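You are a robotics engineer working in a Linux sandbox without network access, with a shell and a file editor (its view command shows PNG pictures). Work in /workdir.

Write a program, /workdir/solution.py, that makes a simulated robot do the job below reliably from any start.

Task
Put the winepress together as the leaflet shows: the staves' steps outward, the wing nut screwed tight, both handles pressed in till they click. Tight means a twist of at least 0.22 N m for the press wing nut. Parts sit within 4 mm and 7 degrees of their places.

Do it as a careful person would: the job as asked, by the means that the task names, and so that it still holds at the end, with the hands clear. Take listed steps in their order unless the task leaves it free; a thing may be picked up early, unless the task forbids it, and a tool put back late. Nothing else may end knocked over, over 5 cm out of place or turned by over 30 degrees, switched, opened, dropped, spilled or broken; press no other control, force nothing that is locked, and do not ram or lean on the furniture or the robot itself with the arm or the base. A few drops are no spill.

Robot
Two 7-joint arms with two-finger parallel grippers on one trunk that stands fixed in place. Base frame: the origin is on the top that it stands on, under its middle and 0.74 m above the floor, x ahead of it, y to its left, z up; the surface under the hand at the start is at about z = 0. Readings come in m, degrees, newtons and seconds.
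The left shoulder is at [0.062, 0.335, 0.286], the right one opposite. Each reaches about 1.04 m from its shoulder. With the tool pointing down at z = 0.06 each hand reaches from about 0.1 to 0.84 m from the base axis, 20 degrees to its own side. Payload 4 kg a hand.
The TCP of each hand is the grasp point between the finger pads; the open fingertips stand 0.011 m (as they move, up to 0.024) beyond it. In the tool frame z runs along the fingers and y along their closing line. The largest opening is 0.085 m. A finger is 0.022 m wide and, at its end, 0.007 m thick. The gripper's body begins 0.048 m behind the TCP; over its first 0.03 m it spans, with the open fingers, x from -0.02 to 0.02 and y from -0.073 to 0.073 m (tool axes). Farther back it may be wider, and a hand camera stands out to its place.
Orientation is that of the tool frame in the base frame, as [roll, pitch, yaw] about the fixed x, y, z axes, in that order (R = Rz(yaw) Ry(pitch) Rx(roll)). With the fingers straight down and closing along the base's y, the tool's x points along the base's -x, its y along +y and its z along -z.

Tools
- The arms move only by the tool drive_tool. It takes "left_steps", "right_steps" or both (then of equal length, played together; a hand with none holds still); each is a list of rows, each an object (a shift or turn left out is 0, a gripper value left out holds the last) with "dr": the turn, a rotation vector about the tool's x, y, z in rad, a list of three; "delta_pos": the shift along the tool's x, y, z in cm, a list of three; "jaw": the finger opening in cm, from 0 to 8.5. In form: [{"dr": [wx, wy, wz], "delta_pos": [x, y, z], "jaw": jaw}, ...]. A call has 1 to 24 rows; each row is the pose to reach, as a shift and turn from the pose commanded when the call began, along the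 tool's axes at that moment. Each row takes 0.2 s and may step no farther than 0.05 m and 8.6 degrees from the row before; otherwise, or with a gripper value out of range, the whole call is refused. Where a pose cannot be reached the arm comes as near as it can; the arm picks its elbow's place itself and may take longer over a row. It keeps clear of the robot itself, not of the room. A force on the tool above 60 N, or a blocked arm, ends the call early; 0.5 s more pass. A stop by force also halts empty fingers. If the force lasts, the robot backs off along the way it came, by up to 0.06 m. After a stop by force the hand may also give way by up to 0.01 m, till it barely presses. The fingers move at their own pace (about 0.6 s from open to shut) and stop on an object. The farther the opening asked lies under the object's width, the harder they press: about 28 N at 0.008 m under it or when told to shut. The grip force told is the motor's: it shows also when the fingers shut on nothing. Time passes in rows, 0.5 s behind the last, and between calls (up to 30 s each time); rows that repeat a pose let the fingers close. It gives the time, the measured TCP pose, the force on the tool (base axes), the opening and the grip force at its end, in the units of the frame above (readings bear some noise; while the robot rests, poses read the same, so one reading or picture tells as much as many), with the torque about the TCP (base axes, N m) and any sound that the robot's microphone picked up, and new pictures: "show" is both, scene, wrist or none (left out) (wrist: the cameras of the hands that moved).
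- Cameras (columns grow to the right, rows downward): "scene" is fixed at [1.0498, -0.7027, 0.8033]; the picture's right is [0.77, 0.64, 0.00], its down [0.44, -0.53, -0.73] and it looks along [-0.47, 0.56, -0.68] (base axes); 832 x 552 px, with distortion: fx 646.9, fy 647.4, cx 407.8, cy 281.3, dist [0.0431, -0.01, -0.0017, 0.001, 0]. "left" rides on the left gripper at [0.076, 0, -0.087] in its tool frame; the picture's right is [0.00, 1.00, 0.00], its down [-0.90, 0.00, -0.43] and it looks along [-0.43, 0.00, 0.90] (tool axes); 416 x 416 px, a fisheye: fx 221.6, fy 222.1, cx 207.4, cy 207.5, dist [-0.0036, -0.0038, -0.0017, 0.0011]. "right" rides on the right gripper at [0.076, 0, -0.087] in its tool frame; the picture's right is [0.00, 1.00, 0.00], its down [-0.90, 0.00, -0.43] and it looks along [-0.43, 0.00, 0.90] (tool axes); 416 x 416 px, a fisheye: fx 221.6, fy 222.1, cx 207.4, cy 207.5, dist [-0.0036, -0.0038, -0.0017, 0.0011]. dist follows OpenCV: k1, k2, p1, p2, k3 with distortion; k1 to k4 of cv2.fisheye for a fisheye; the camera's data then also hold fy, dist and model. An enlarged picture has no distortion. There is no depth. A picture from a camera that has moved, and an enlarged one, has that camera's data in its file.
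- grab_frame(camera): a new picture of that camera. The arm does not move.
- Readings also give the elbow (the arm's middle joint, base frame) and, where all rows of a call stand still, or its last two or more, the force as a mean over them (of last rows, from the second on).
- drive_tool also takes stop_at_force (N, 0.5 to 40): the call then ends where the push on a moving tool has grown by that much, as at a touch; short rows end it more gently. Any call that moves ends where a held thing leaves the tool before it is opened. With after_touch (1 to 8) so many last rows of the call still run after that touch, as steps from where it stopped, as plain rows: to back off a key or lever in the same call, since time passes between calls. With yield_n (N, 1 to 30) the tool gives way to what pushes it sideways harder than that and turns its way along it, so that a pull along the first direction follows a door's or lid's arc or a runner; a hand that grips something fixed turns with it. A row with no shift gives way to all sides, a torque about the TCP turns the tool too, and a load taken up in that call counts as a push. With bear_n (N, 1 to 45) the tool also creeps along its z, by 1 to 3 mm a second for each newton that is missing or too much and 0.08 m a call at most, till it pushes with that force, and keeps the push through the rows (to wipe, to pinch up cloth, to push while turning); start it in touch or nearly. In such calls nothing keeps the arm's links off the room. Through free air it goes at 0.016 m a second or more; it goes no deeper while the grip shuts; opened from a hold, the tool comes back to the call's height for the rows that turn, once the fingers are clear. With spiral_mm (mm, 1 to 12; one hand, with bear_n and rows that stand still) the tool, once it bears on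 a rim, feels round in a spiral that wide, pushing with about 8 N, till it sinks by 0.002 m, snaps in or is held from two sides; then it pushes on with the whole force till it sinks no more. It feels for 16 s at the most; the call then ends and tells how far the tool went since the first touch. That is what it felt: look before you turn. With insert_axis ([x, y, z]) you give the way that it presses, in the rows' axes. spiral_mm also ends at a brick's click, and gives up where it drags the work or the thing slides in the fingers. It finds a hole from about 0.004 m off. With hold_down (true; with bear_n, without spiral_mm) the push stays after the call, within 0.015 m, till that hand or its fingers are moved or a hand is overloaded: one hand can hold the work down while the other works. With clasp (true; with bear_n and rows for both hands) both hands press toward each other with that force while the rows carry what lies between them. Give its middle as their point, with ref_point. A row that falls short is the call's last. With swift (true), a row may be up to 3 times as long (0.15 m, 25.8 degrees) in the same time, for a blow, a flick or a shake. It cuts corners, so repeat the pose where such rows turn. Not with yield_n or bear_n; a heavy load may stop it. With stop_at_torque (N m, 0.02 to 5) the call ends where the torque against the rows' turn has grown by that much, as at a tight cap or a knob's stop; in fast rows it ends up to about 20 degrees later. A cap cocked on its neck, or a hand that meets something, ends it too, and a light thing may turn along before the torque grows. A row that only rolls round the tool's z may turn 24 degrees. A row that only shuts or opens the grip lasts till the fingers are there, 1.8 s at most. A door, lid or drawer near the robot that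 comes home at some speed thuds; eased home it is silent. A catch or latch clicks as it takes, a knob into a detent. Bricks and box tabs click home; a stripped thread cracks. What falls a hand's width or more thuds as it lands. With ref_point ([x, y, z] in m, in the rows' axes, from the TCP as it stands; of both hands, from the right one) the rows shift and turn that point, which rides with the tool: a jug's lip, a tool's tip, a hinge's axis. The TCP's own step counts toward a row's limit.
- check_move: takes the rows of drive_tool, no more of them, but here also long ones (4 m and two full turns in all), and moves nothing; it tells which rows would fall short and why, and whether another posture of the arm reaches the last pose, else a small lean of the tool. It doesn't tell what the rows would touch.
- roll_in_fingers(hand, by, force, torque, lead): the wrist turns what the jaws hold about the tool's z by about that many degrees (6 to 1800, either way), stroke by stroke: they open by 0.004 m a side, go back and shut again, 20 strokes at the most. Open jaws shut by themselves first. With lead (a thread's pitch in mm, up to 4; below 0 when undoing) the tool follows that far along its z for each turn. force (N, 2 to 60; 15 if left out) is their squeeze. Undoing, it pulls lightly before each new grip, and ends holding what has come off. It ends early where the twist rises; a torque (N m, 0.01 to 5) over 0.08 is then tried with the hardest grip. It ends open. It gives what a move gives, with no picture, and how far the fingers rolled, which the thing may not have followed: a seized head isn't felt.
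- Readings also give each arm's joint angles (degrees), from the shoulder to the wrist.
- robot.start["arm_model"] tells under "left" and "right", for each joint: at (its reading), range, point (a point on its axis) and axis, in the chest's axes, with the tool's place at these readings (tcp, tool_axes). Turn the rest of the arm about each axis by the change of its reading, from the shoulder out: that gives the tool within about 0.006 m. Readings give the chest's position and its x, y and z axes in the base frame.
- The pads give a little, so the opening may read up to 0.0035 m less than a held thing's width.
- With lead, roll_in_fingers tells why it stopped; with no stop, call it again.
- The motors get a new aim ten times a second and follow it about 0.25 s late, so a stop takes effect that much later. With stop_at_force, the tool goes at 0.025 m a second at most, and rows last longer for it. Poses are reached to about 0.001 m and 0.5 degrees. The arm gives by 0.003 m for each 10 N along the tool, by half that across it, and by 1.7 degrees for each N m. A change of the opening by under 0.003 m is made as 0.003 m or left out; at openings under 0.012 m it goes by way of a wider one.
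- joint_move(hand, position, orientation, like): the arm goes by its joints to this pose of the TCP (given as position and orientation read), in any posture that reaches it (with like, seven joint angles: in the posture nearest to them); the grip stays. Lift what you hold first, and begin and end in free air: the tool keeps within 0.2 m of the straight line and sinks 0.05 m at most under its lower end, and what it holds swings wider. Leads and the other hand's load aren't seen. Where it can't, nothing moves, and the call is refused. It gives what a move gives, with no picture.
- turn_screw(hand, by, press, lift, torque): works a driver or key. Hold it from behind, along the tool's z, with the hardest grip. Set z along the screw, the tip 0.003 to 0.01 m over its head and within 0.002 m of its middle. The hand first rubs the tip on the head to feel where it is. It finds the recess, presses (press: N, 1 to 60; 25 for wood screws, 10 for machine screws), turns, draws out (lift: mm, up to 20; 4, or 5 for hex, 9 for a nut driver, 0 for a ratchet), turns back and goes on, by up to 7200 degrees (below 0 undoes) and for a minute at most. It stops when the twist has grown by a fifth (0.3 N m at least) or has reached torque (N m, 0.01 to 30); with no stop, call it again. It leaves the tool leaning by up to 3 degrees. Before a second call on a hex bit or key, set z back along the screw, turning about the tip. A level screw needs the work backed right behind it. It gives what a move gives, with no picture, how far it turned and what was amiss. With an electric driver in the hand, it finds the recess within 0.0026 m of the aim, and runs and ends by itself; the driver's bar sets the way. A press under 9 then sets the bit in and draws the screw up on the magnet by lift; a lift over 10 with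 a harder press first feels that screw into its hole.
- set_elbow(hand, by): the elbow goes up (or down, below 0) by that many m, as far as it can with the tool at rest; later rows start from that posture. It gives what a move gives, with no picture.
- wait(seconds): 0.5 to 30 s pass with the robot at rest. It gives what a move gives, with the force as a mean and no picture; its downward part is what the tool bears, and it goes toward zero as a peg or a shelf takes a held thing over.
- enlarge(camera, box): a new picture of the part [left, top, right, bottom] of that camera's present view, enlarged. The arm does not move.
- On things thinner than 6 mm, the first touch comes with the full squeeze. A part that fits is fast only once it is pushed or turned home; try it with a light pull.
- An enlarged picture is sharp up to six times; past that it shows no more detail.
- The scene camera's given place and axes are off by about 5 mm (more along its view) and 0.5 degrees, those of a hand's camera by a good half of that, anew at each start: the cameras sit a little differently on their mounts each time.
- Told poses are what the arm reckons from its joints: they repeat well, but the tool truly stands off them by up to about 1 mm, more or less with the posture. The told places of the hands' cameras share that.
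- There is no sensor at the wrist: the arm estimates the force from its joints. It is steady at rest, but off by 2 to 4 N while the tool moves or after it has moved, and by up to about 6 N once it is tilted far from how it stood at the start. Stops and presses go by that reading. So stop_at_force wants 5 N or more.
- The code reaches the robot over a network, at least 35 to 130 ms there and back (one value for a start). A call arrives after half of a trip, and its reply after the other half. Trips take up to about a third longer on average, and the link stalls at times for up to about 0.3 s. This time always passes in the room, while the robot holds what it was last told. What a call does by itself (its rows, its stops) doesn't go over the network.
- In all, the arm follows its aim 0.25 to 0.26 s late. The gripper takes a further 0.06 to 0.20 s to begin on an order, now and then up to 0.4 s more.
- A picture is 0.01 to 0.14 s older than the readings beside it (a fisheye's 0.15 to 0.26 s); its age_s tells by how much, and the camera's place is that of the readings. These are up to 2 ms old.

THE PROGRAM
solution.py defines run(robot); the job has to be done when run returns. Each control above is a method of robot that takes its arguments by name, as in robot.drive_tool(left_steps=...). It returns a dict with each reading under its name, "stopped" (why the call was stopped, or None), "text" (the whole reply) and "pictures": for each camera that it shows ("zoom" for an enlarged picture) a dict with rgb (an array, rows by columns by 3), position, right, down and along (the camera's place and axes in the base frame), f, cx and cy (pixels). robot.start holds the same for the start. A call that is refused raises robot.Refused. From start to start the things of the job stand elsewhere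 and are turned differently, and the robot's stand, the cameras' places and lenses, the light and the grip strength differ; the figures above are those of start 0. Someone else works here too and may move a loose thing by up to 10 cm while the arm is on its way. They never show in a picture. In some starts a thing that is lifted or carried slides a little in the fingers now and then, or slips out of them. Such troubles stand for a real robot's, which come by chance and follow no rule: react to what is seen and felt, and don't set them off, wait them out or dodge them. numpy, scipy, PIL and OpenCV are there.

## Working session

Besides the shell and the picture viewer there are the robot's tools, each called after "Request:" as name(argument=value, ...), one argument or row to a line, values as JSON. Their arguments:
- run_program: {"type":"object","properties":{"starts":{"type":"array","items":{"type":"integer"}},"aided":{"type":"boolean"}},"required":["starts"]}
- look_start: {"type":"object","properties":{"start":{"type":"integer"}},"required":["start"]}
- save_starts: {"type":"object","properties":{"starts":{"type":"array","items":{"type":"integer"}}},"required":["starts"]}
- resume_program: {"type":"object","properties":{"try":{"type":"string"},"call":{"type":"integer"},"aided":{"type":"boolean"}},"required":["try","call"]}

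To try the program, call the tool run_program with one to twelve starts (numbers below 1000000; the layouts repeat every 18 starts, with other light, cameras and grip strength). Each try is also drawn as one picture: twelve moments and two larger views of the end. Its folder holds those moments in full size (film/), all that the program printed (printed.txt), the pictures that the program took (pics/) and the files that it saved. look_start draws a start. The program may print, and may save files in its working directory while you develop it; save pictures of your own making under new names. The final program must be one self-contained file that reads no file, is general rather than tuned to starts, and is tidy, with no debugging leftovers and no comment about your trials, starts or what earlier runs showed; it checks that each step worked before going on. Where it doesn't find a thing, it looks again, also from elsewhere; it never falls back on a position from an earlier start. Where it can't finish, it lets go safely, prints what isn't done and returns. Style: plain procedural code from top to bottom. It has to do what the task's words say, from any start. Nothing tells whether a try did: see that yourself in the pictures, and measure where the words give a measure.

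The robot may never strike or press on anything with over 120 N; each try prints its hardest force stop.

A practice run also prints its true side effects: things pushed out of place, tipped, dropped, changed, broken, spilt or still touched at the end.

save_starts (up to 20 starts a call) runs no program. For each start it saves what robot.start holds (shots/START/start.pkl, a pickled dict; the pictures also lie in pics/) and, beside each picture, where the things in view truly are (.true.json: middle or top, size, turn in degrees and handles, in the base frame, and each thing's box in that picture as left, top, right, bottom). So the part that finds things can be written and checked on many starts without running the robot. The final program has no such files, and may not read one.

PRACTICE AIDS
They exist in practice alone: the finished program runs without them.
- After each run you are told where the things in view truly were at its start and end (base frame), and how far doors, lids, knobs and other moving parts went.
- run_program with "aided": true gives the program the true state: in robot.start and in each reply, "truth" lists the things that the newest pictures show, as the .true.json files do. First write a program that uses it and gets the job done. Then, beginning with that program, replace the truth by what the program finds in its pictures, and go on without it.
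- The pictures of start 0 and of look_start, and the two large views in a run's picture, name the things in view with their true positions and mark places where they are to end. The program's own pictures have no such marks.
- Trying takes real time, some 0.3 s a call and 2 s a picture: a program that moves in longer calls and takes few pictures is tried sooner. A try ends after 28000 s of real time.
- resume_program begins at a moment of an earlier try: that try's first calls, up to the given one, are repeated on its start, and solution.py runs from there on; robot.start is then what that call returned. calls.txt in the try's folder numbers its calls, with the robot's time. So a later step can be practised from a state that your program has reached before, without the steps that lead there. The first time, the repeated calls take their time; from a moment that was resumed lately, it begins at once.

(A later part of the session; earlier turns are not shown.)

View /workdir/pics/m.png

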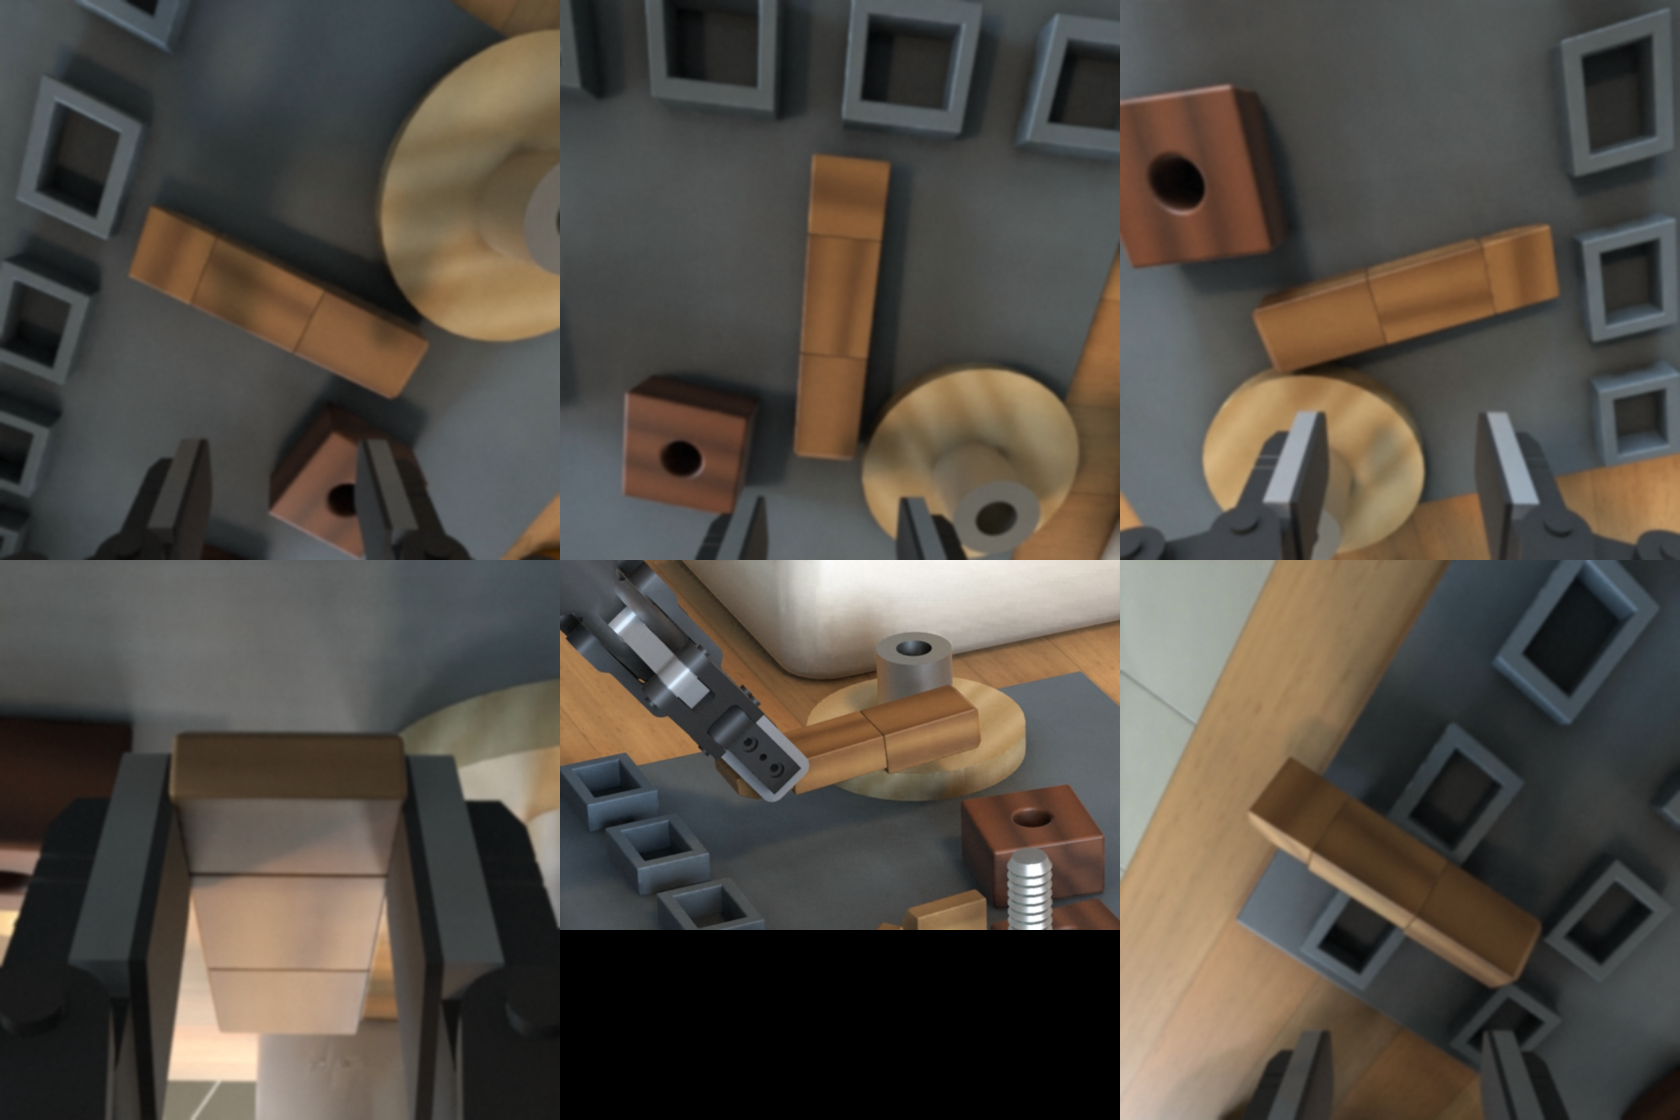

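```bash
cd /workdir; sed -n '/^== 12/,$p' runs/027_start9/log.txt | grep -vE "^      .*(go|set_jaw) " | cut -c1-170 | sed -n '20,34p'; echo; sed -n '/^== 12/,$p' runs/027_start1/log.txt | grep -vE "^      .*(go|set_jaw) " | cut -c1-170 | sed -n '1,22p'; for s in 1 6 8 9; do echo 029_$s; sed -n '/^== 12/,/^== 13/p' runs/029_start$s/log.txt | grep -E "DROP|push|watch" | cut -c1-150; done; nproc
```

```text
  watch [5666s #2374 15481r] [-0.17 -0.08 -0.21] [-0.1   0.29  0.  ] st [0.28 0.21] -0.1 plate=0.96/238 stand=0.56/1261
  watch [5667s #2377 15486r] [-0.16 -0.01 -0.25] [ 0.02  0.1  -0.  ] st [-0.18 -0.18] 0.1 plate=0.95/277 stand=0.72/550
      [5672s #2379 15499r] lower r [527.6 -66.7 196.3] F [-0.8  0.   3.2] Tz 0.15 o 0.0295 stops so far: 3, the hardest at 60 N stopped in row 11 (right hand): the force 
      [5689s #2380 15569r] push_in r [527.8 -68.4 196. ] F [-9.3 11.6 10.9] Tz -0.01 o 0.0295 the right tool went since the first touch: [0.0001, -0.0017, -0.0003] stops 
      [5690s #2381 15574r] lower r [527.5 -67.9 195.7] F [-2.   0.8  4.1] Tz 0.09 o 0.0295 stops so far: 3, the hardest at 60 N stopped in row 4 (right hand): the force o
  push [5690s #2381 15574r] False [ 0.23 -1.52 63.3 ] F [-2.   0.8  4.1] o 0.0295 q [ 27  36  -2  77  -1  67 -25]
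  watch [5691s #2385 15580r] [ 0.39  0.83 -0.43] [-1.04  0.51  0.02] st [0.06 0.34] 0.0 plate=0.95/390 stand=0.63/1548
      [5696s #2387 15594r] lower r [527.6 -66.1 195.5] F [-3.3 -0.1  4.4] Tz 0.3 o 0.0295 stops so far: 3, the hardest at 60 N stopped in row 11 (right hand): the force o
      [5713s #2388 15670r] push_in r [526.9 -67.3 195.3] F [-0.7  0.3  8.2] Tz 0.34 o 0.0295 the right tool went since the first touch: [-0.0011, -0.0011, -0.0005] stops 
      [5714s #2389 15676r] lower r [526.9 -67.3 195.4] F [-1.1  0.9  2.5] Tz 0.3 o 0.0295 stops so far: 3, the hardest at 60 N stopped in row 4 (right hand): the force on
  push [5714s #2389 15676r] False [-0.58 -1.02 63.  ] F [-1.1  0.9  2.5] o 0.0295 q [ 28  35  -1  78  -1  66 -28]
  watch [5716s #2393 15682r] [ 1.27 -0.64 -0.3 ] [ 0.41  2.12 -0.03] st [-0.12  0.15] 0.0 plate=0.96/379 stand=0.62/1579
      [5720s #2395 15695r] lower r [528.7 -65.9 195.4] F [-3.  -2.2  4.6] Tz 0.29 o 0.0295 stops so far: 3, the hardest at 60 N stopped in row 11 (right hand): the force 
      [5728s #2396 15727r] push_in r [528.1 -67.7 195.2] F [-0.5  3.5  1.9] Tz 0.25 o 0.0295 the right tool went since the first touch: [-0.0006, -0.0017, -0.0002] stops 
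      [5729s #2397 15733r] lower r [528.1 -67.7 195.1] F [-0.7  3.1  2.3] Tz 0.25 o 0.0295 stops so far: 3, the hardest at 60 N stopped in row 4 (right hand): the force o

== 12 plate [3505s #1570 9630r]
  sight [3508s #1573 9636r] [-0.77  0.07 -1.53] [-0.01  0.1  -0.  ] z 8.0 tilt 0 0.93
  take [3508s #1573 9637r] right [ 474.03 -387.02   68.28] cost 0.2 crowd 0.0 lean 0,0 w 30 jaw 42 
  watch [3516s #1580 9652r] [ 0.03 -0.23  0.13] [ 0.09 -0.31  0.  ] st [0. 0.] 0.0 plate=0.98/231
DROP 12 plate [3520s #1582 9658r] [ 486.52 -243.9    76.9 ] low 54 r 233
Trying again: dropped on purpose.
world [3524s #1609 9750r]  {'plate': 1}
world [3524s #1611 9758r] plate(468,-229,46;166,20|1.34) {}
  sight [3562s #1614 9768r] [-0.63  0.27 -1.41] [-1.74  0.41  4.92] z 23.2 tilt 20 0.97
  take [3562s #1614 9769r] right [ 458.77 -224.2    82.96] cost 0.8 crowd 0.0 lean 9,12 w 30 jaw 42 
  watch [3571s #1621 9786r] [0.01 0.05 0.52] [-0.36 -0.03  0.15] st [0. 0.] 0.0 plate=0.98/293
  watch [3578s #1627 9802r] [ 0.61 -0.15 -0.22] [-0.06 -0.21  0.03] st [-0.15  0.41] 0.2 plate=0.94/269 stand=0.58/1165
  watch [3580s #1630 9806r] [-0.01  0.29 -0.13] [-0.17  0.19  0.07] st [-0.4  -0.32] -0.3 plate=0.95/272 stand=0.64/700
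      [3584s #1632 9818r] lower r [509.4  -7.9 198.7] F [0.4 2.1 4.4] Tz 0.13 o 0.03 stopped in row 11 (right hand): the force on the tool changed by as much as was asked
      [3602s #1633 9888r] push_in r [510.   -9.  198.1] F [-0.7  2.6  9.7] Tz 0.04 o 0.03 the right tool went since the first touch: [0.0006, -0.0014, -0.0006]
      [3603s #1634 9894r] lower r [509.8  -9.1 198.1] F [0.6 5.  1.9] Tz 0.01 o 0.03 stopped in row 4 (right hand): the force on the tool changed by as much as was asked;
  push [3603s #1634 9894r] False [ 0.28 -0.99 65.7 ] F [0.6 5.  1.9] o 0.03 q [ 23  51 -36  57  28  91   8]
  watch [3604s #1638 9901r] [ 1.21 -0.12 -1.03] [-0.09  1.69  0.04] st [0.44 0.26] 0.3 plate=0.96/412 stand=0.57/1400
      [3609s #1640 9913r] lower r [510.6  -8.  197.7] F [-1.5  1.5  3.6] Tz 0.18 o 0.03 stopped in row 11 (right hand): the force on the tool changed by as much as was as
      [3617s #1641 9944r] push_in r [509.8  -8.7 197.7] F [0.6 1.3 0.5] Tz 0.04 o 0.03 the right tool went since the first touch: [-0.0008, -0.0008, 0.0] stopped in row 2
      [3618s #1642 9949r] lower r [509.9  -8.4 197.7] F [1.  1.1 0.9] Tz 0.01 o 0.03 stopped in row 4 (right hand): the force on the tool changed by as much as was asked;
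  push [3618s #1642 9949r] False [-0.44 -0.83 65.3 ] F [1.  1.1 0.9] o 0.03 q [ 25  51 -33  55  28  93   9]
029_1
  watch [738s #481 2108r] [-0.09 -0.32 -0.01] [ 0.22 -0.06  0.  ] st [0. 0.] 0.0 plate=0.96/232
  watch [748s #489 2130r] [ 0.47  0.05 -0.04] [-0.02  0.22 -0.  ] st [0.11 0.04] 0.0 plate=0.94/249 stand=0.83/1544
  watch [750s #492 2135r] [-0.4  -0.2   0.09] [-0.21  0.19  0.  ] st [-0.06 -0.26] 0.1 plate=0.94/264 stand=0.83/1045
  push [757s #494 2161r] True [ 0.04 -0.47 -2.4 ] F [0.7 1.6 2. ] o 0.03 q [32 42 -6 78  4 60 -7]
029_6
  watch [746s #480 2135r] [-0.66 -0.29 -0.42] [-0.02  0.26  0.  ] st [0. 0.] 0.0 plate=0.97/212
DROP 12 plate [750s #482 2144r] [ 505.9  -244.29   77.44] low 55 r 224
  watch [770s #502 2207r] [-1.19 -0.78 -0.25] [0.16 0.28 0.  ] st [0. 0.] 0.0 plate=0.97/219
  watch [779s #510 2239r] [0.56 0.19 0.91] [ 0.1  -0.2  -0.01] st [ 0.13 -0.18] -0.2 plate=0.96/235 stand=0.81/1768
  watch [780s #513 2245r] [ 0.13  0.17 -0.46] [-0.12  0.23 -0.  ] st [0.01 0.25] 0.4 plate=0.97/255 stand=0.89/1037
  push [787s #515 2270r] True [ 0.21  0.31 -2.3 ] F [ 1.2 -1.9 -0.1] o 0.0297 q [29 46 -5 70  4 64 -6]
029_8
  watch [629s #437 1782r] [ 0.38  0.3  -1.44] [ 0.18 -0.17  0.  ] st [0. 0.] 0.0 plate=0.96/285
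DROP 12 plate [632s #439 1792r] [ 464.51 -282.68   78.67] low 56 r 301
  watch [654s #459 1867r] [-0.04  0.48 -0.29] [-0.09 -0.13 -0.  ] st [0. 0.] 0.0 plate=0.97/295
  watch [662s #465 1896r] [-0.16 -0.54  0.77] [-0.12 -0.09 -0.  ] st [0.05 0.28] -0.0 plate=0.95/266 stand=0.85/1580
  watch [664s #468 1901r] [0.   0.58 0.14] [ 0.03  0.26 -0.  ] st [ 0.45 -0.35] -0.0 plate=0.96/286 stand=0.90/975
  push [671s #470 1936r] True [ 0.06 -0.65 -2.5 ] F [-0.3 -0.9 -0.1] o 0.0299 q [ 39  49  12  65 -10  67  14]
029_9
  watch [686s #475 1991r] [ 0.64 -0.57  0.62] [-0.05  0.48  0.  ] st [0. 0.] 0.0 plate=0.96/269
  watch [694s #483 2028r] [ 0.8  -0.21 -0.5 ] [ 0.01 -0.28  0.  ] st [0.31 0.07] 0.1 plate=0.98/230 stand=0.81/1939
  watch [696s #486 2034r] [-0.54 -0.32  0.19] [-0.1   0.36 -0.01] st [-0.75 -0.5 ] 0.0 plate=0.98/280 stand=0.89/964
  push [703s #488 2058r] True [-0.04  0.5  -2.  ] F [-1.3  0.4 -1.2] o 0.0295 q [32 40  4 82 -4 59  6]
2
```

```bash
cd /workdir/dev; ls -la; wc -l *.py; cat mk; cat ed.py; cat lib.py
```

```text
total 67412
drwxr-xr-x 2 agent agent    4096 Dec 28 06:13 .
drwxr-xr-x 7 agent agent    4096 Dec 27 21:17 ..
-rw-r--r-- 1 agent agent    2119 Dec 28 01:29 a_geom.py
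-rw-r--r-- 1 agent agent     557 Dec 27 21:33 an.py
-rw-r--r-- 1 agent agent    6171 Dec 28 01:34 b_shapes.py
-rw-r--r-- 1 agent agent    2229 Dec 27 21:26 ba.py
-rw-r--r-- 1 agent agent    2165 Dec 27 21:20 base.py
-rw-r--r-- 1 agent agent   10766 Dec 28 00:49 big.pkl
-rw-r--r-- 1 agent agent     211 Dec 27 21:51 build.py
-rw-r--r-- 1 agent agent    7487 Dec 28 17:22 c_parts.py
-rw-r--r-- 1 agent agent     293 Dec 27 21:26 cal0.pkl
-rw-r--r-- 1 agent agent    1032 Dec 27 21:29 cal1.pkl
-rw-r--r-- 1 agent agent   24601 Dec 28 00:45 cals.pkl
-rw-r--r-- 1 agent agent   10512 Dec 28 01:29 d_fit.py
-rw-r--r-- 1 agent agent   10047 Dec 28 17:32 e_arm.py
-rw-r--r-- 1 agent agent     457 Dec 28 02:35 ed.py
-rw-r--r-- 1 agent agent   27785 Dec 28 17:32 f_find.py
-rw-r--r-- 1 agent agent   12527 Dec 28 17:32 g_plan.py
-rw-r--r-- 1 agent agent   19945 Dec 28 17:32 h_task.py
-rw-r--r-- 1 agent agent    2608 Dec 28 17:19 lib.py
-rw-r--r-- 1 agent agent    1633 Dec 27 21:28 m1.py
-rw-r--r-- 1 agent agent    2165 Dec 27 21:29 m2.py
-rw-r--r-- 1 agent agent    2746 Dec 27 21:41 m3.py
-rw-r--r-- 1 agent agent    7913 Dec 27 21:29 meas.py
-rwxr-xr-x 1 agent agent     358 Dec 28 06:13 mk
-rw-r--r-- 1 agent agent     813 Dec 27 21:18 mont.py
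-rw-r--r-- 1 agent agent    1212 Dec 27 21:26 rect.py
-rw-r--r-- 1 agent agent 9726273 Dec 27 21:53 s1.pkl
-rw-r--r-- 1 agent agent 9729082 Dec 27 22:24 s2.pkl
-rw-r--r-- 1 agent agent 9792260 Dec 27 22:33 s3.pkl
-rw-r--r-- 1 agent agent 9821248 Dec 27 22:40 s4.pkl
-rw-r--r-- 1 agent agent 9837593 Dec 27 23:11 s5.pkl
-rw-r--r-- 1 agent agent 9837651 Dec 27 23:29 s6.pkl
-rw-r--r-- 1 agent agent 9843636 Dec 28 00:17 s7.pkl
-rwxr-xr-x 1 agent agent     517 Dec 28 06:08 slides
-rwxr-xr-x 1 agent agent     373 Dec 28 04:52 sm
-rw-r--r-- 1 agent agent    7977 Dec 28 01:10 world0.pkl
-rw-r--r-- 1 agent agent    7977 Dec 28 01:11 world1.pkl
-rw-r--r-- 1 agent agent    7969 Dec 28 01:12 world10.pkl
-rw-r--r-- 1 agent agent    7970 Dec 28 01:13 world11.pkl
-rw-r--r-- 1 agent agent    7973 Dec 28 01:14 world13.pkl
-rw-r--r-- 1 agent agent    7979 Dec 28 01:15 world14.pkl
-rw-r--r-- 1 agent agent    7973 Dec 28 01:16 world16.pkl
-rw-r--r-- 1 agent agent    7970 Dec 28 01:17 world17.pkl
-rw-r--r-- 1 agent agent    7670 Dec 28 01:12 world2.pkl
-rw-r--r-- 1 agent agent    7970 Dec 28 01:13 world3.pkl
-rw-r--r-- 1 agent agent    7976 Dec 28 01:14 world4.pkl
-rw-r--r-- 1 agent agent    7974 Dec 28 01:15 world5.pkl
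-rw-r--r-- 1 agent agent    7972 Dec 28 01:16 world6.pkl
-rw-r--r-- 1 agent agent    7973 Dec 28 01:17 world7.pkl
-rw-r--r-- 1 agent agent    7970 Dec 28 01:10 world8.pkl
-rw-r--r-- 1 agent agent    7975 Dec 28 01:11 world9.pkl
-rw-r--r-- 1 agent agent     773 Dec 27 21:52 x1.py
-rw-r--r-- 1 agent agent    3659 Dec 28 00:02 x10.py
-rw-r--r-- 1 agent agent     851 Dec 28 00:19 x11.py
-rw-r--r-- 1 agent agent    2272 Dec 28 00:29 x12.py
-rw-r--r-- 1 agent agent    1802 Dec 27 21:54 x2.py
-rw-r--r-- 1 agent agent    1452 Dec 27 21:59 x3.py
-rw-r--r-- 1 agent agent    2376 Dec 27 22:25 x4.py
-rw-r--r-- 1 agent agent    2022 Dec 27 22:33 x5.py
-rw-r--r-- 1 agent agent    1538 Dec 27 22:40 x6.py
-rw-r--r-- 1 agent agent    1218 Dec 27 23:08 x7.py
-rw-r--r-- 1 agent agent    1719 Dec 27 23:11 x8.py
-rw-r--r-- 1 agent agent    1467 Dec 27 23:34 x9.py
-rw-r--r-- 1 agent agent    1711 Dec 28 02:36 x_dev.py
-rw-r--r-- 1 agent agent    7207 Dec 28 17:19 y_log.py
-rw-r--r-- 1 agent agent    1884 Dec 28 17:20 z_drop.py
    90 a_geom.py
    11 an.py
   138 b_shapes.py
    38 ba.py
    40 base.py
     5 build.py
   153 c_parts.py
   208 d_fit.py
   261 e_arm.py
    10 ed.py
   581 f_find.py
   260 g_plan.py
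   455 h_task.py
    36 lib.py
    22 m1.py
    20 m2.py
    37 m3.py
   112 meas.py
    13 mont.py
    19 rect.py
    16 x1.py
    42 x10.py
    15 x11.py
    34 x12.py
    24 x2.py
    22 x3.py
    26 x4.py
    22 x5.py
    21 x6.py
    17 x7.py
    24 x8.py
    22 x9.py
    32 x_dev.py
    94 y_log.py
    41 z_drop.py
  2961 total
#!/bin/bash
cd /workdir
if [ "$1" = final ]; then python3 dev/build.py a_geom b_shapes c_parts d_fit e_arm f_find g_plan h_task
else python3 dev/build.py a_geom b_shapes c_parts d_fit e_arm f_find g_plan h_task x_dev y_log $EXTRA
[ -n "$1" ] && echo "RESUME='/workdir/runs/$1.pkl'" >> solution.py; fi
python3 -m pyflakes solution.py 2>/dev/null | head; true
import re
def sub(f,a,b,n=1):
    p='/workdir/dev/'+f+'.py'; s=open(p).read()
    assert s.count(a)>=1,(f,a)
    assert n!=1 or s.count(a)==1,(f,a,s.count(a))
    open(p,'w').write(s.replace(a,b))
def func(f,name,new):
    p='/workdir/dev/'+f+'.py'; s=open(p).read()
    m=re.search(r'^def '+name+r'\(.*?(?=^\n\n\S|\Z)',s,re.S|re.M); assert m,(f,name)
    open(p,'w').write(s[:m.start()]+(new.strip('\n')+'\n' if new else '')+s[m.end()+(0 if new else 2):])
import time,sys,pickle,json,os; sys.path.insert(0,'/workdir/dev')
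from mont import mont
exec(''.join(open('/workdir/dev/'+f+'.py').read() for f in ['a_geom','b_shapes','c_parts','d_fit','e_arm','f_find','g_plan','h_task','x_dev'] if os.path.exists('/workdir/dev/'+f+'.py')))
import builtins; print=builtins.print
def survey_data(k):
    o,_,a,r=pickle.load(open(f'/workdir/runs/020_start{k}/survey.pkl','rb'))
    for v in o.values(): v['image']=v['image'].astype('f')
    ARM.update(a); READ.update(r); reset_mounts(); return o
def ray(v,u,w):
    T=camera_pose(v); d=np.r_[(np.array([u,w])-v['c'])/v['f'],1.]
    for _ in range(30): d[:2]+=(np.array([u,w])-pixels(v,d))/v['f']*(1 if v['lens']!='fisheye' else 1+d[:2]@d[:2]*.5)
    return T[:3,3],unit(T[:3,:3]@d)
def tri(*rays):
    A=sum(np.eye(3)-np.outer(d,d) for c,d in rays); b=sum((np.eye(3)-np.outer(d,d))@c for c,d in rays); p=np.linalg.solve(A,b); return p*1000,[round(np.linalg.norm(np.cross(p-c,d))*1000,1) for c,d in rays]
def onz(r,z): return (r[0]+r[1]*(z-r[0][2])/r[1][2])*1000
KS=(0,1,2,3,4,5,6,7,8,9,10,11,13,14,16,17)
def tiles_data(k):
    import glob
    cal,whole,tiles,m,sp,a,l,r=pickle.load(open(glob.glob(f'/workdir/runs/02[12]_start{k}/survey.pkl')[0],'rb'))
    for v in cal+list(whole.values())+sum(tiles.values(),[]): v['image']=v['image'].astype('f')
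    ARM.update(a); READ.update(r); LENS.update(l); MOUNT.update(m); WORLD.clear(); return cal,whole,tiles,sp
def truth(k): return json.load(open(f'/workdir/shots/{k}/pics/000_scene.true.json'))['things']
def u8(v): return np.ascontiguousarray(np.clip(v['image'],0,255).astype('u1')[...,::-1])
def yaws(lo,hi,step): return [upright((0,0,0),a*DEG) for a in np.arange(lo,hi,step)]
def ready(k):
    cal,whole,tiles,sp=tiles_data(k); m,sp,nu=pickle.load(open('/workdir/dev/cals.pkl','rb'))[k]; MOUNT.update(m)
    for v,n in zip(cal,nu): v['nudge']=n
    st=add('stand',sp); return cal,whole,tiles,st
def loadv(f):
    v,W,A,R,M,F=pickle.load(open(f,'rb')); v['image']=cv2.imdecode(v['image'],1).astype('f')
    WORLD[:]=[dict(b,model=MODEL[b['kind']]) for b in W]; FITTED[:]=F; MOUNT.update(M); READ.update(R); TINT.clear(); TINT.update(R.get('TINT',{})); LINK.clear(); LOST.clear(); LOST.update(R.get('LOST') or ({k:R['last'] for k in KIT} if R.get('last') is not None else {}))
    for k,p in F: the_stand()['model']=joined(the_stand()['model'],MODEL[k],p)
    for h in HANDS: ARM[h]=dict(A[h],held=None if A[h]['held'] is None else WORLD[A[h]['held']])
    return v
def justv(f):
    v=pickle.load(open(f,'rb'))[0]; v['image']=cv2.imdecode(v['image'],1).astype('f'); return v
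```

```bash
cd /workdir/dev; cat a_geom.py b_shapes.py c_parts.py
```

```text
"""Assembles the winepress kit: staves, hoops, plate, blocks, collar, wing nut and handles.

Lengths are in metres, angles in radians unless a name says degrees, poses are 4 x 4 matrices.
Parts are found by matching edge models of them to the camera pictures.
"""
import functools
import re

import cv2
import numpy as np
from scipy.spatial.transform import Rotation

X, Y, Z = np.eye(3)
MM = 0.001
DEG = np.pi / 180


# ---------------------------------------------------------------- poses

def frame(position=(0, 0, 0), rotation=None):
    pose = np.eye(4)
    pose[:3, 3] = position
    if rotation is not None:
        pose[:3, :3] = rotation
    return pose


def turn(vector):
    return Rotation.from_rotvec(np.asarray(vector, float)).as_matrix()


def turn_vector(rotation):
    return Rotation.from_matrix(rotation[:3, :3]).as_rotvec()


def upright(position, yaw=0.0):
    return frame(position, turn(Z * yaw))


def inverse(pose):
    return frame(-pose[:3, :3].T @ pose[:3, 3], pose[:3, :3].T)


def carry(pose, points):
    return np.asarray(points, float) @ pose[:3, :3].T + pose[:3, 3]


def shifted(pose, shift):
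    return frame(pose[:3, 3] + shift, pose[:3, :3])


def unit(vector):
    vector = np.asarray(vector, float)
    return vector / np.maximum(np.linalg.norm(vector, axis=-1, keepdims=True), 1e-12)


def wrap(angle, period=2 * np.pi):
    return (angle + period / 2) % period - period / 2


def heading(vector):
    return float(np.arctan2(vector[1], vector[0]))


def level(angle):
    return np.array([np.cos(angle), np.sin(angle), 0.0])


def yaw_of(pose):
    return heading(pose[:3, 0])


def angle_between(a, b):
    return float(np.arccos(np.clip(unit(a) @ unit(b), -1, 1)))


def tilt_of(pose):
    return angle_between(pose[:3, 2], Z)


def swing(a, b):
    """The shortest turn that takes direction a to direction b."""
    axis = np.cross(a, b)
    if np.linalg.norm(axis) < 1e-9:
        axis = np.cross(a, X if abs(unit(a)[0]) < 0.9 else Y)
    return turn(unit(axis) * angle_between(a, b))


def distance(a, b):
    return float(np.linalg.norm(np.asarray(a) - np.asarray(b)))


# ---------------------------------------------------------------- edge models
# A model holds edge samples (point and tangent), turned profiles whose outline depends on the
# view, and convex solids that hide what is behind them. Its sizes are given in millimetres.

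def line(a, b, step=3.0):
    a, b = np.array(a, float), np.array(b, float)
    count = max(1, int(round(distance(a, b) / step)) - 1)
    points = a + np.outer(np.arange(1, count + 1) / (count + 1), b - a)
    return np.hstack([points * MM, np.tile(unit(b - a), (count, 1))])


def path(points, step=3.0):
    return np.vstack([line(a, b, step) for a, b in zip(points[:-1], points[1:])])


def rectangle(x0, x1, y0, y1, z, step=3.0):
    return path([(x0, y0, z), (x1, y0, z), (x1, y1, z), (x0, y1, z), (x0, y0, z)], step)


def circle(radius, z, count, x=0.0):
    a = (np.arange(count) + 0.5) * 2 * np.pi / count
    points = np.column_stack([x + radius * np.cos(a), radius * np.sin(a), np.full(count, z)])
    return np.hstack([points * MM, np.column_stack([-np.sin(a), np.cos(a), 0 * a])])


def spun(edges, angle):
    return np.hstack([edges[:, :3] @ turn(Z * angle).T, edges[:, 3:] @ turn(Z * angle).T])


def box(x0, x1, y0, y1, z0, z1, pose=np.eye(4)):
    middle = np.array([x0 + x1, y0 + y1, z0 + z1]) * MM / 2
    half = np.abs([x1 - x0, y1 - y0, z1 - z0]) * MM / 2
    return dict(middle=carry(pose, middle), normals=np.vstack([pose[:3, :3].T, -pose[:3, :3].T]),
                reach=np.tile(half, 2), radius=np.linalg.norm(half))


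def drum(radius, z0, z1, pose=np.eye(4), sides=16):
    normals = np.array([level(2 * np.pi * k / sides) for k in range(sides)] + [Z, -Z])
    side = radius * MM * np.cos(np.pi / sides)
    half = abs(z1 - z0) * MM / 2
    return dict(middle=carry(pose, Z * (z0 + z1) * MM / 2), normals=normals @ pose[:3, :3].T,
                reach=np.array([side] * sides + [half, half]), radius=np.hypot(radius * MM, half))


def ring_wall(inner, outer, z0, z1, pieces=20):
    half = inner * np.tan(np.pi / pieces)
    far = np.sqrt(outer ** 2 - half ** 2)
    return [box(inner, far, -half, half, z0, z1, upright((0, 0, 0), 2 * np.pi * k / pieces))
            for k in range(pieces)]


def make_model(edges, solids, profiles=()):
    """profiles: pairs of (radius, height) points of a surface turned about the part's z."""
    rows = []
    for (r0, z0), (r1, z1) in profiles:
        samples = line((r0, 0, z0), (r1, 0, z1), 2.5)
        rows.append(samples[:, [0, 2, 3, 5]])
    edges = np.vstack(edges)
    turned = np.vstack(rows) if rows else np.zeros((0, 4))
    points = np.vstack([edges[:, :3]] + [circle(r / MM, z / MM, 8)[:, :3] for r, z in turned[:, :2]])
    middle = (points.min(0) + points.max(0)) / 2
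    return dict(edges=edges, turned=turned, solids=list(solids), points=points, middle=middle,
                radius=np.linalg.norm(points - middle, axis=1).max())


def outline(model, eye):
    """Edge samples of a model as seen from eye, both in the part's own frame."""
    r, z, dr, dz = model['turned'].T
    if len(r) == 0:
        return model['edges']
    cosine = (r + (eye[2] - z) * dr / dz) / max(np.hypot(eye[0], eye[1]), 1e-9)
    keep = np.abs(cosine) < 0.9
    r, z, dr, dz, cosine = r[keep], z[keep], dr[keep], dz[keep], cosine[keep]
    rows = [model['edges']]
    for side in (1, -1):
        a = heading(eye) + side * np.arccos(cosine)
        rows.append(np.column_stack([r * np.cos(a), r * np.sin(a), z, dr * np.cos(a), dr * np.sin(a), dz]))
    return np.vstack(rows)


def placed(solids, pose):
    return [dict(s, middle=carry(pose, s['middle']), normals=s['normals'] @ pose[:3, :3].T) for s in solids]


def joined(model, part, pose):
    """A model with a part fixed to it at a pose."""
    rotation = pose[:3, :3]
    edges = np.hstack([carry(pose, part['edges'][:, :3]), part['edges'][:, 3:] @ rotation.T])
    both = dict(model, edges=np.vstack([model['edges'], edges]), solids=model['solids'] + placed(part['solids'], pose),
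                points=np.vstack([model['points'], carry(pose, part['points'])]))
    if np.hypot(*pose[:2, 3]) < 2 * MM:
        both['turned'] = np.vstack([model['turned'], part['turned'] + (0, pose[2, 3], 0, 0)])
    both['radius'] = np.linalg.norm(both['points'] - model['middle'], axis=1).max()
    return both


def hidden(points, eye, solids, slack=0.4 * MM):
    """Which points have a solid, shrunk by slack, between them and the eye."""
    covered = np.zeros(len(points), bool)
    if not solids or not len(points):
        return covered
    rays = points - eye
    length = np.linalg.norm(rays, axis=1)
    rays = rays / length[:, None]
    middles = np.array([s['middle'] for s in solids]) - eye
    radii = np.array([s['radius'] for s in solids]) - min(slack, 0)
    along = rays @ middles.T
    near = ((middles ** 2).sum(1) - along ** 2 < radii ** 2) & (along < length[:, None] + radii)
    for k in np.flatnonzero(near.any(0)):
        solid, index = solids[k], np.flatnonzero(near[:, k] & ~covered)
        slope = rays[index] @ solid['normals'].T
        slope[np.abs(slope) < 1e-9] = 1e-9
        cut = (solid['reach'] - slack + solid['normals'] @ middles[k]) / slope
        enter = np.where(slope < 0, cut, 0).max(1)
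        leave = np.where(slope > 0, cut, length[index, None]).min(1)
        covered[index[enter < np.minimum(leave, length[index])]] = True
    return covered


def gap(points, solids, most=0.03):
    """How near the points come to the solids, up to most; below 0 they are inside one."""
    if not solids:
        return most
    middles = np.array([s['middle'] for s in solids])
    outside = np.maximum(0, np.maximum(points.min(0) - middles, middles - points.max(0)))
    bounds = np.linalg.norm(outside, axis=1) - [s['radius'] for s in solids]
    for k in np.argsort(bounds):
        if bounds[k] > most:
            break
        solid = solids[k]
        beyond = (points - solid['middle']) @ solid['normals'].T - solid['reach']
        least = beyond.max(1).min()
        if 0 < least < most and len(solid['reach']) == 6:
            least = np.linalg.norm(np.maximum(beyond, 0), axis=1).min()
        most = min(most, least)
    return most


# ---------------------------------------------------------------- the kit and the hand
# A part's origin is the middle of its underside; a handle's is the tip of its peg.

SOCKET_RADIUS, SOCKET_FLOOR, SOCKET_TOP, SPINDLE_TOP = 55.45 * MM, 36 * MM, 54.3 * MM, 176.4 * MM
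STAVE_TOP, MAT_TOP = 136 * MM, 8 * MM
HOLDERS = [(x, 56 * k) for x in (55, 125) for k in range(-2, 3)]
NAME = dict(stave='stave', wide='wide hoop', narrow='narrow hoop', plate='press plate', block='press block',
            collar='thrust collar', nut='wing nut', handle='handle')
HANDLE_PROFILE = [(4.3, 0), (4.9, 1.5), (4.9, 11.2), (8.9, 11.8), (8.2, 17), (10.5, 31), (11, 44), (7.8, 51.5)]


def stand_model():
    socket = np.vstack([rectangle(46.8, 64.1, -12.1, 12.1, 54.3, 4),
                        path([(50, -15.4, 54.3), (67.6, -15.4, 54.3), (67.6, 15.4, 54.3), (50, 15.4, 54.3)], 4)])
    edges = [circle(89.8, 48.4, 80), circle(86, 48.4, 80), circle(5.1, 176.4, 12)]
    solids = [drum(6.55, 54, 175), drum(49, 36, 54.3, sides=10), drum(88, 25, 36)]
    for k in range(10):
        place = upright((0, 0, 0), k * 36 * DEG)
        edges.append(spun(socket, k * 36 * DEG))
        solids += [box(64.3, 67.6, -15.4, 15.4, 36, 54.3, place), box(46.8, 67.6, 12.3, 15.4, 36, 54.3, place),
                   box(46.8, 67.6, -15.4, -12.3, 36, 54.3, place)]
    return make_model(edges, solids + ring_wall(86, 90.5, 30, 48.4), [((6.55, 57), (6.55, 171))])


def spout_model():
    return make_model([circle(5.3, 14, 14)], [drum(5.3, -4, 14)], [((5.3, -1), (5.3, 15))])


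def stave_model():
    side = [(-8.5, 0), (8.5, 0), (8.5, 39.8), (5.2, 39.8), (5.2, 78), (2.25, 78), (2.25, 92.5),
            (-1.8, 100), (-8.5, 100), (-8.5, 0)]
    edges = [path([(x, y, z) for x, z in side], 2.5) for y in (-12, 12)]
    edges += [line((x, -12, z), (x, 12, z), 2.5) for x, z in side[:-1]]
    return make_model(edges, [box(-8.5, x, -12, 12, 0, z) for x, z in side[2:8:2] + [side[7]]])


def walls(x0, x1, y0, y1, high):
    return ([box(x0 * s, x1 * s, -y1, y1, 0, high) for s in (1, -1)]
            + [box(-x1, x1, y0 * s, y1 * s, 0, high) for s in (1, -1)])


def holder_model():
    return make_model([rectangle(-14, 14, -17.5, 17.5, 10, 7)], walls(9.6, 14, 13, 17.5, 10))


def cup_model():
    return dict(block_model(11, 9.5, 5.75), solids=walls(5, 11, 5, 11, 9.5))


def hoop_model(inner, outer, tip, half, high):
    lug = np.vstack([path([(outer + 1, -half, z), (tip, -half, z), (tip, half, z), (outer + 1, half, z)], 2)
                     for z in (0, high)])
    edges = [circle(r, z, 80) for r in (inner, outer) for z in (0, 14)] + [lug, spun(lug, np.pi)]
    lugs = [box(s * (inner + 1), s * tip, -half, half, 0, high) for s in (1, -1)]
    return make_model(edges, ring_wall(inner, outer, 0, 14, 30) + lugs)


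def plate_model():
    edges = [circle(44, 12.6, 70), circle(44, 0, 70), circle(15, 45, 30), circle(6.9, 45, 20)]
    return make_model(edges, [drum(44, 0, 12.6), drum(15, 0, 45)], [((15, 14), (15, 45))])


def block_model(half, high, hole):
    edges = [rectangle(-half, half, -half, half, z, 2.5) for z in (0, high)] + [circle(hole, high, 20)]
    edges += [line((i * half, j * half, 0), (i * half, j * half, high), 2.5) for i in (1, -1) for j in (1, -1)]
    return make_model(edges, [box(-half, half, -half, half, 0, high)])


def collar_model():
    return make_model([circle(19, 9, 50), circle(19, 0, 50), circle(8, 9, 24)], [drum(19, 0, 9)])


def nut_model():
    arm = np.vstack([path([(14, -9.65, z), (57.6, -9.65, z), (57.6, 9.65, z), (14, 9.65, z)], 2.5)
                     for z in (0, 15.8)] + [circle(5.1, 15.8, 16, 46)])
    edges = [arm, spun(arm, np.pi), circle(16, 18, 40), circle(6.6, 18, 20), circle(16, 0, 40)]
    return make_model(edges, [box(-57.6, 57.6, -9.65, 9.65, 0, 15.8), drum(16, 0, 18)], [((16, 0), (16, 18))])


def handle_model():
    edges = [circle(4.3, 0, 10), circle(8.9, 11.5, 20), circle(7.8, 51.5, 18)]
    solids = [drum(4.6, 0, 12), drum(8.2, 11.5, 51), drum(10.2, 30, 45)]
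    pieces = list(zip(HANDLE_PROFILE[:-1], HANDLE_PROFILE[1:]))
    return make_model(edges, solids, pieces[1:2] + pieces[3:])


def mat_model(long, wide, fixture, places):
    mat = make_model([rectangle(-long, long, -wide, wide, 8, 8)], [box(-long, long, -wide, wide, -20, 8)])
    for x, y in places:
        mat = joined(mat, fixture, frame((x * MM, y * MM, MAT_TOP)))
    return mat


def leaflet_model():
    sheet = path([(0, -208, 10), (0, 208, 10), (-152, 208, 261), (-152, -208, 261), (0, -208, 10)], 10)
    foot = [line((-15, y, 3), (-185, y, 3), 10) for y in (-208, 208)]
    slope = frame((0, 0, 10 * MM), turn(Y * -np.arctan2(152, 251)))
    return make_model([sheet] + foot, [box(-8, 0, -208, 208, 0, 294, slope), box(-190, 0, -208, 208, -20, 3)])


def tub_model():
    edges = [line((-115, s * 84, 70), (115, s * 84, 70), 8) for s in (1, -1)]
    edges += [line((s * 133, -66, 70), (s * 133, 66, 70), 8) for s in (1, -1)]
    return make_model(edges, [box(-133, 133, -84, 84, 0, 70), box(-110, 110, -70, 70, 0, 100)])


MODEL = dict(stand=stand_model(), spout=spout_model(), stave=stave_model(), plate=plate_model(),
             wide=hoop_model(63.9, 66.35, 86.7, 6.7, 13.4), narrow=hoop_model(60.8, 63.6, 83.3, 6.9, 14),
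             block=block_model(21.75, 25, 7.45), collar=collar_model(), nut=nut_model(), handle=handle_model(),
             rack=mat_model(163, 139, holder_model(), HOLDERS),
             mat=mat_model(163, 148.5, cup_model(), [(-56, -105), (-121, -105)]),
             leaflet=leaflet_model(), tub=tub_model())


def fingertip(opening):
    """How far the fingertips stand beyond the TCP."""
    return 12 * MM + 0.93 * (np.sqrt((57.15 * MM) ** 2 - (opening / 2 - 4.9 * MM) ** 2) - 43.05 * MM)


def hand_boxes(opening):
    """The gripper as boxes in the tool frame, from the pads to the camera."""
    u, t = opening / 2 / MM, fingertip(opening) / MM
    boxes = [box(-x, x, s * y0, s * y1, z0, z1) for x, y0, y1, z0, z1 in
             ((11, u, u + 6.5, t - 37.5, t), (8, u + 6.5, u + 13, t - 42, t - 6)) for s in (1, -1)]
    pins = np.array([(0, 12.7, -72), (0, u + 7.5, t - 43), (0, u + 26, t - 49), (0, 62 + 0.12 * u, -63 - 0.57 * u)])
    for side in (pins, pins * (1, -1, 1)):
        for a, b, x in zip(side[:-1], side[1:], (18, 15, 14)):
            boxes.append(box(-x, x, -7, 7, -4, distance(a, b) + 4, frame(a * MM, swing(Z, b - a))))
    return boxes + [box(-19, 19, -43, 43, -100, -47), box(-36, 36, -36, 36, -200, -100),
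                    box(-42, 42, -42, 42, -340, -200), box(-56, -36, -17, 17, -118, -80),
                    box(35, 84, -45, 45, -162, -140), box(62, 99, -15, 15, -116, -80)]


def skin(boxes, step):
    """Points on the surfaces of boxes."""
    points = []
    for solid in boxes:
        axes = [np.linspace(-half, half, 2 + int(2 * half / step)) for half in solid['reach'][:3]]
        grid = np.stack(np.meshgrid(*axes, indexing='ij'), -1)
        outer = np.ones(grid.shape[:3], bool)
        outer[1:-1, 1:-1, 1:-1] = False
        points.append(solid['middle'] + grid[outer] @ solid['normals'][:3])
    return np.vstack(points)


@functools.lru_cache(64)
def hand_points(opening):
    """Points on the gripper's surface, with a margin round the wrist and the camera."""
    boxes = hand_boxes(opening)
    rear = [dict(solid, reach=solid['reach'] + 4 * MM) for solid in boxes[11:]]
    return np.vstack([skin(boxes[:4], 7 * MM), skin(boxes[4:11], 10 * MM), skin(rear, 15 * MM)])
```

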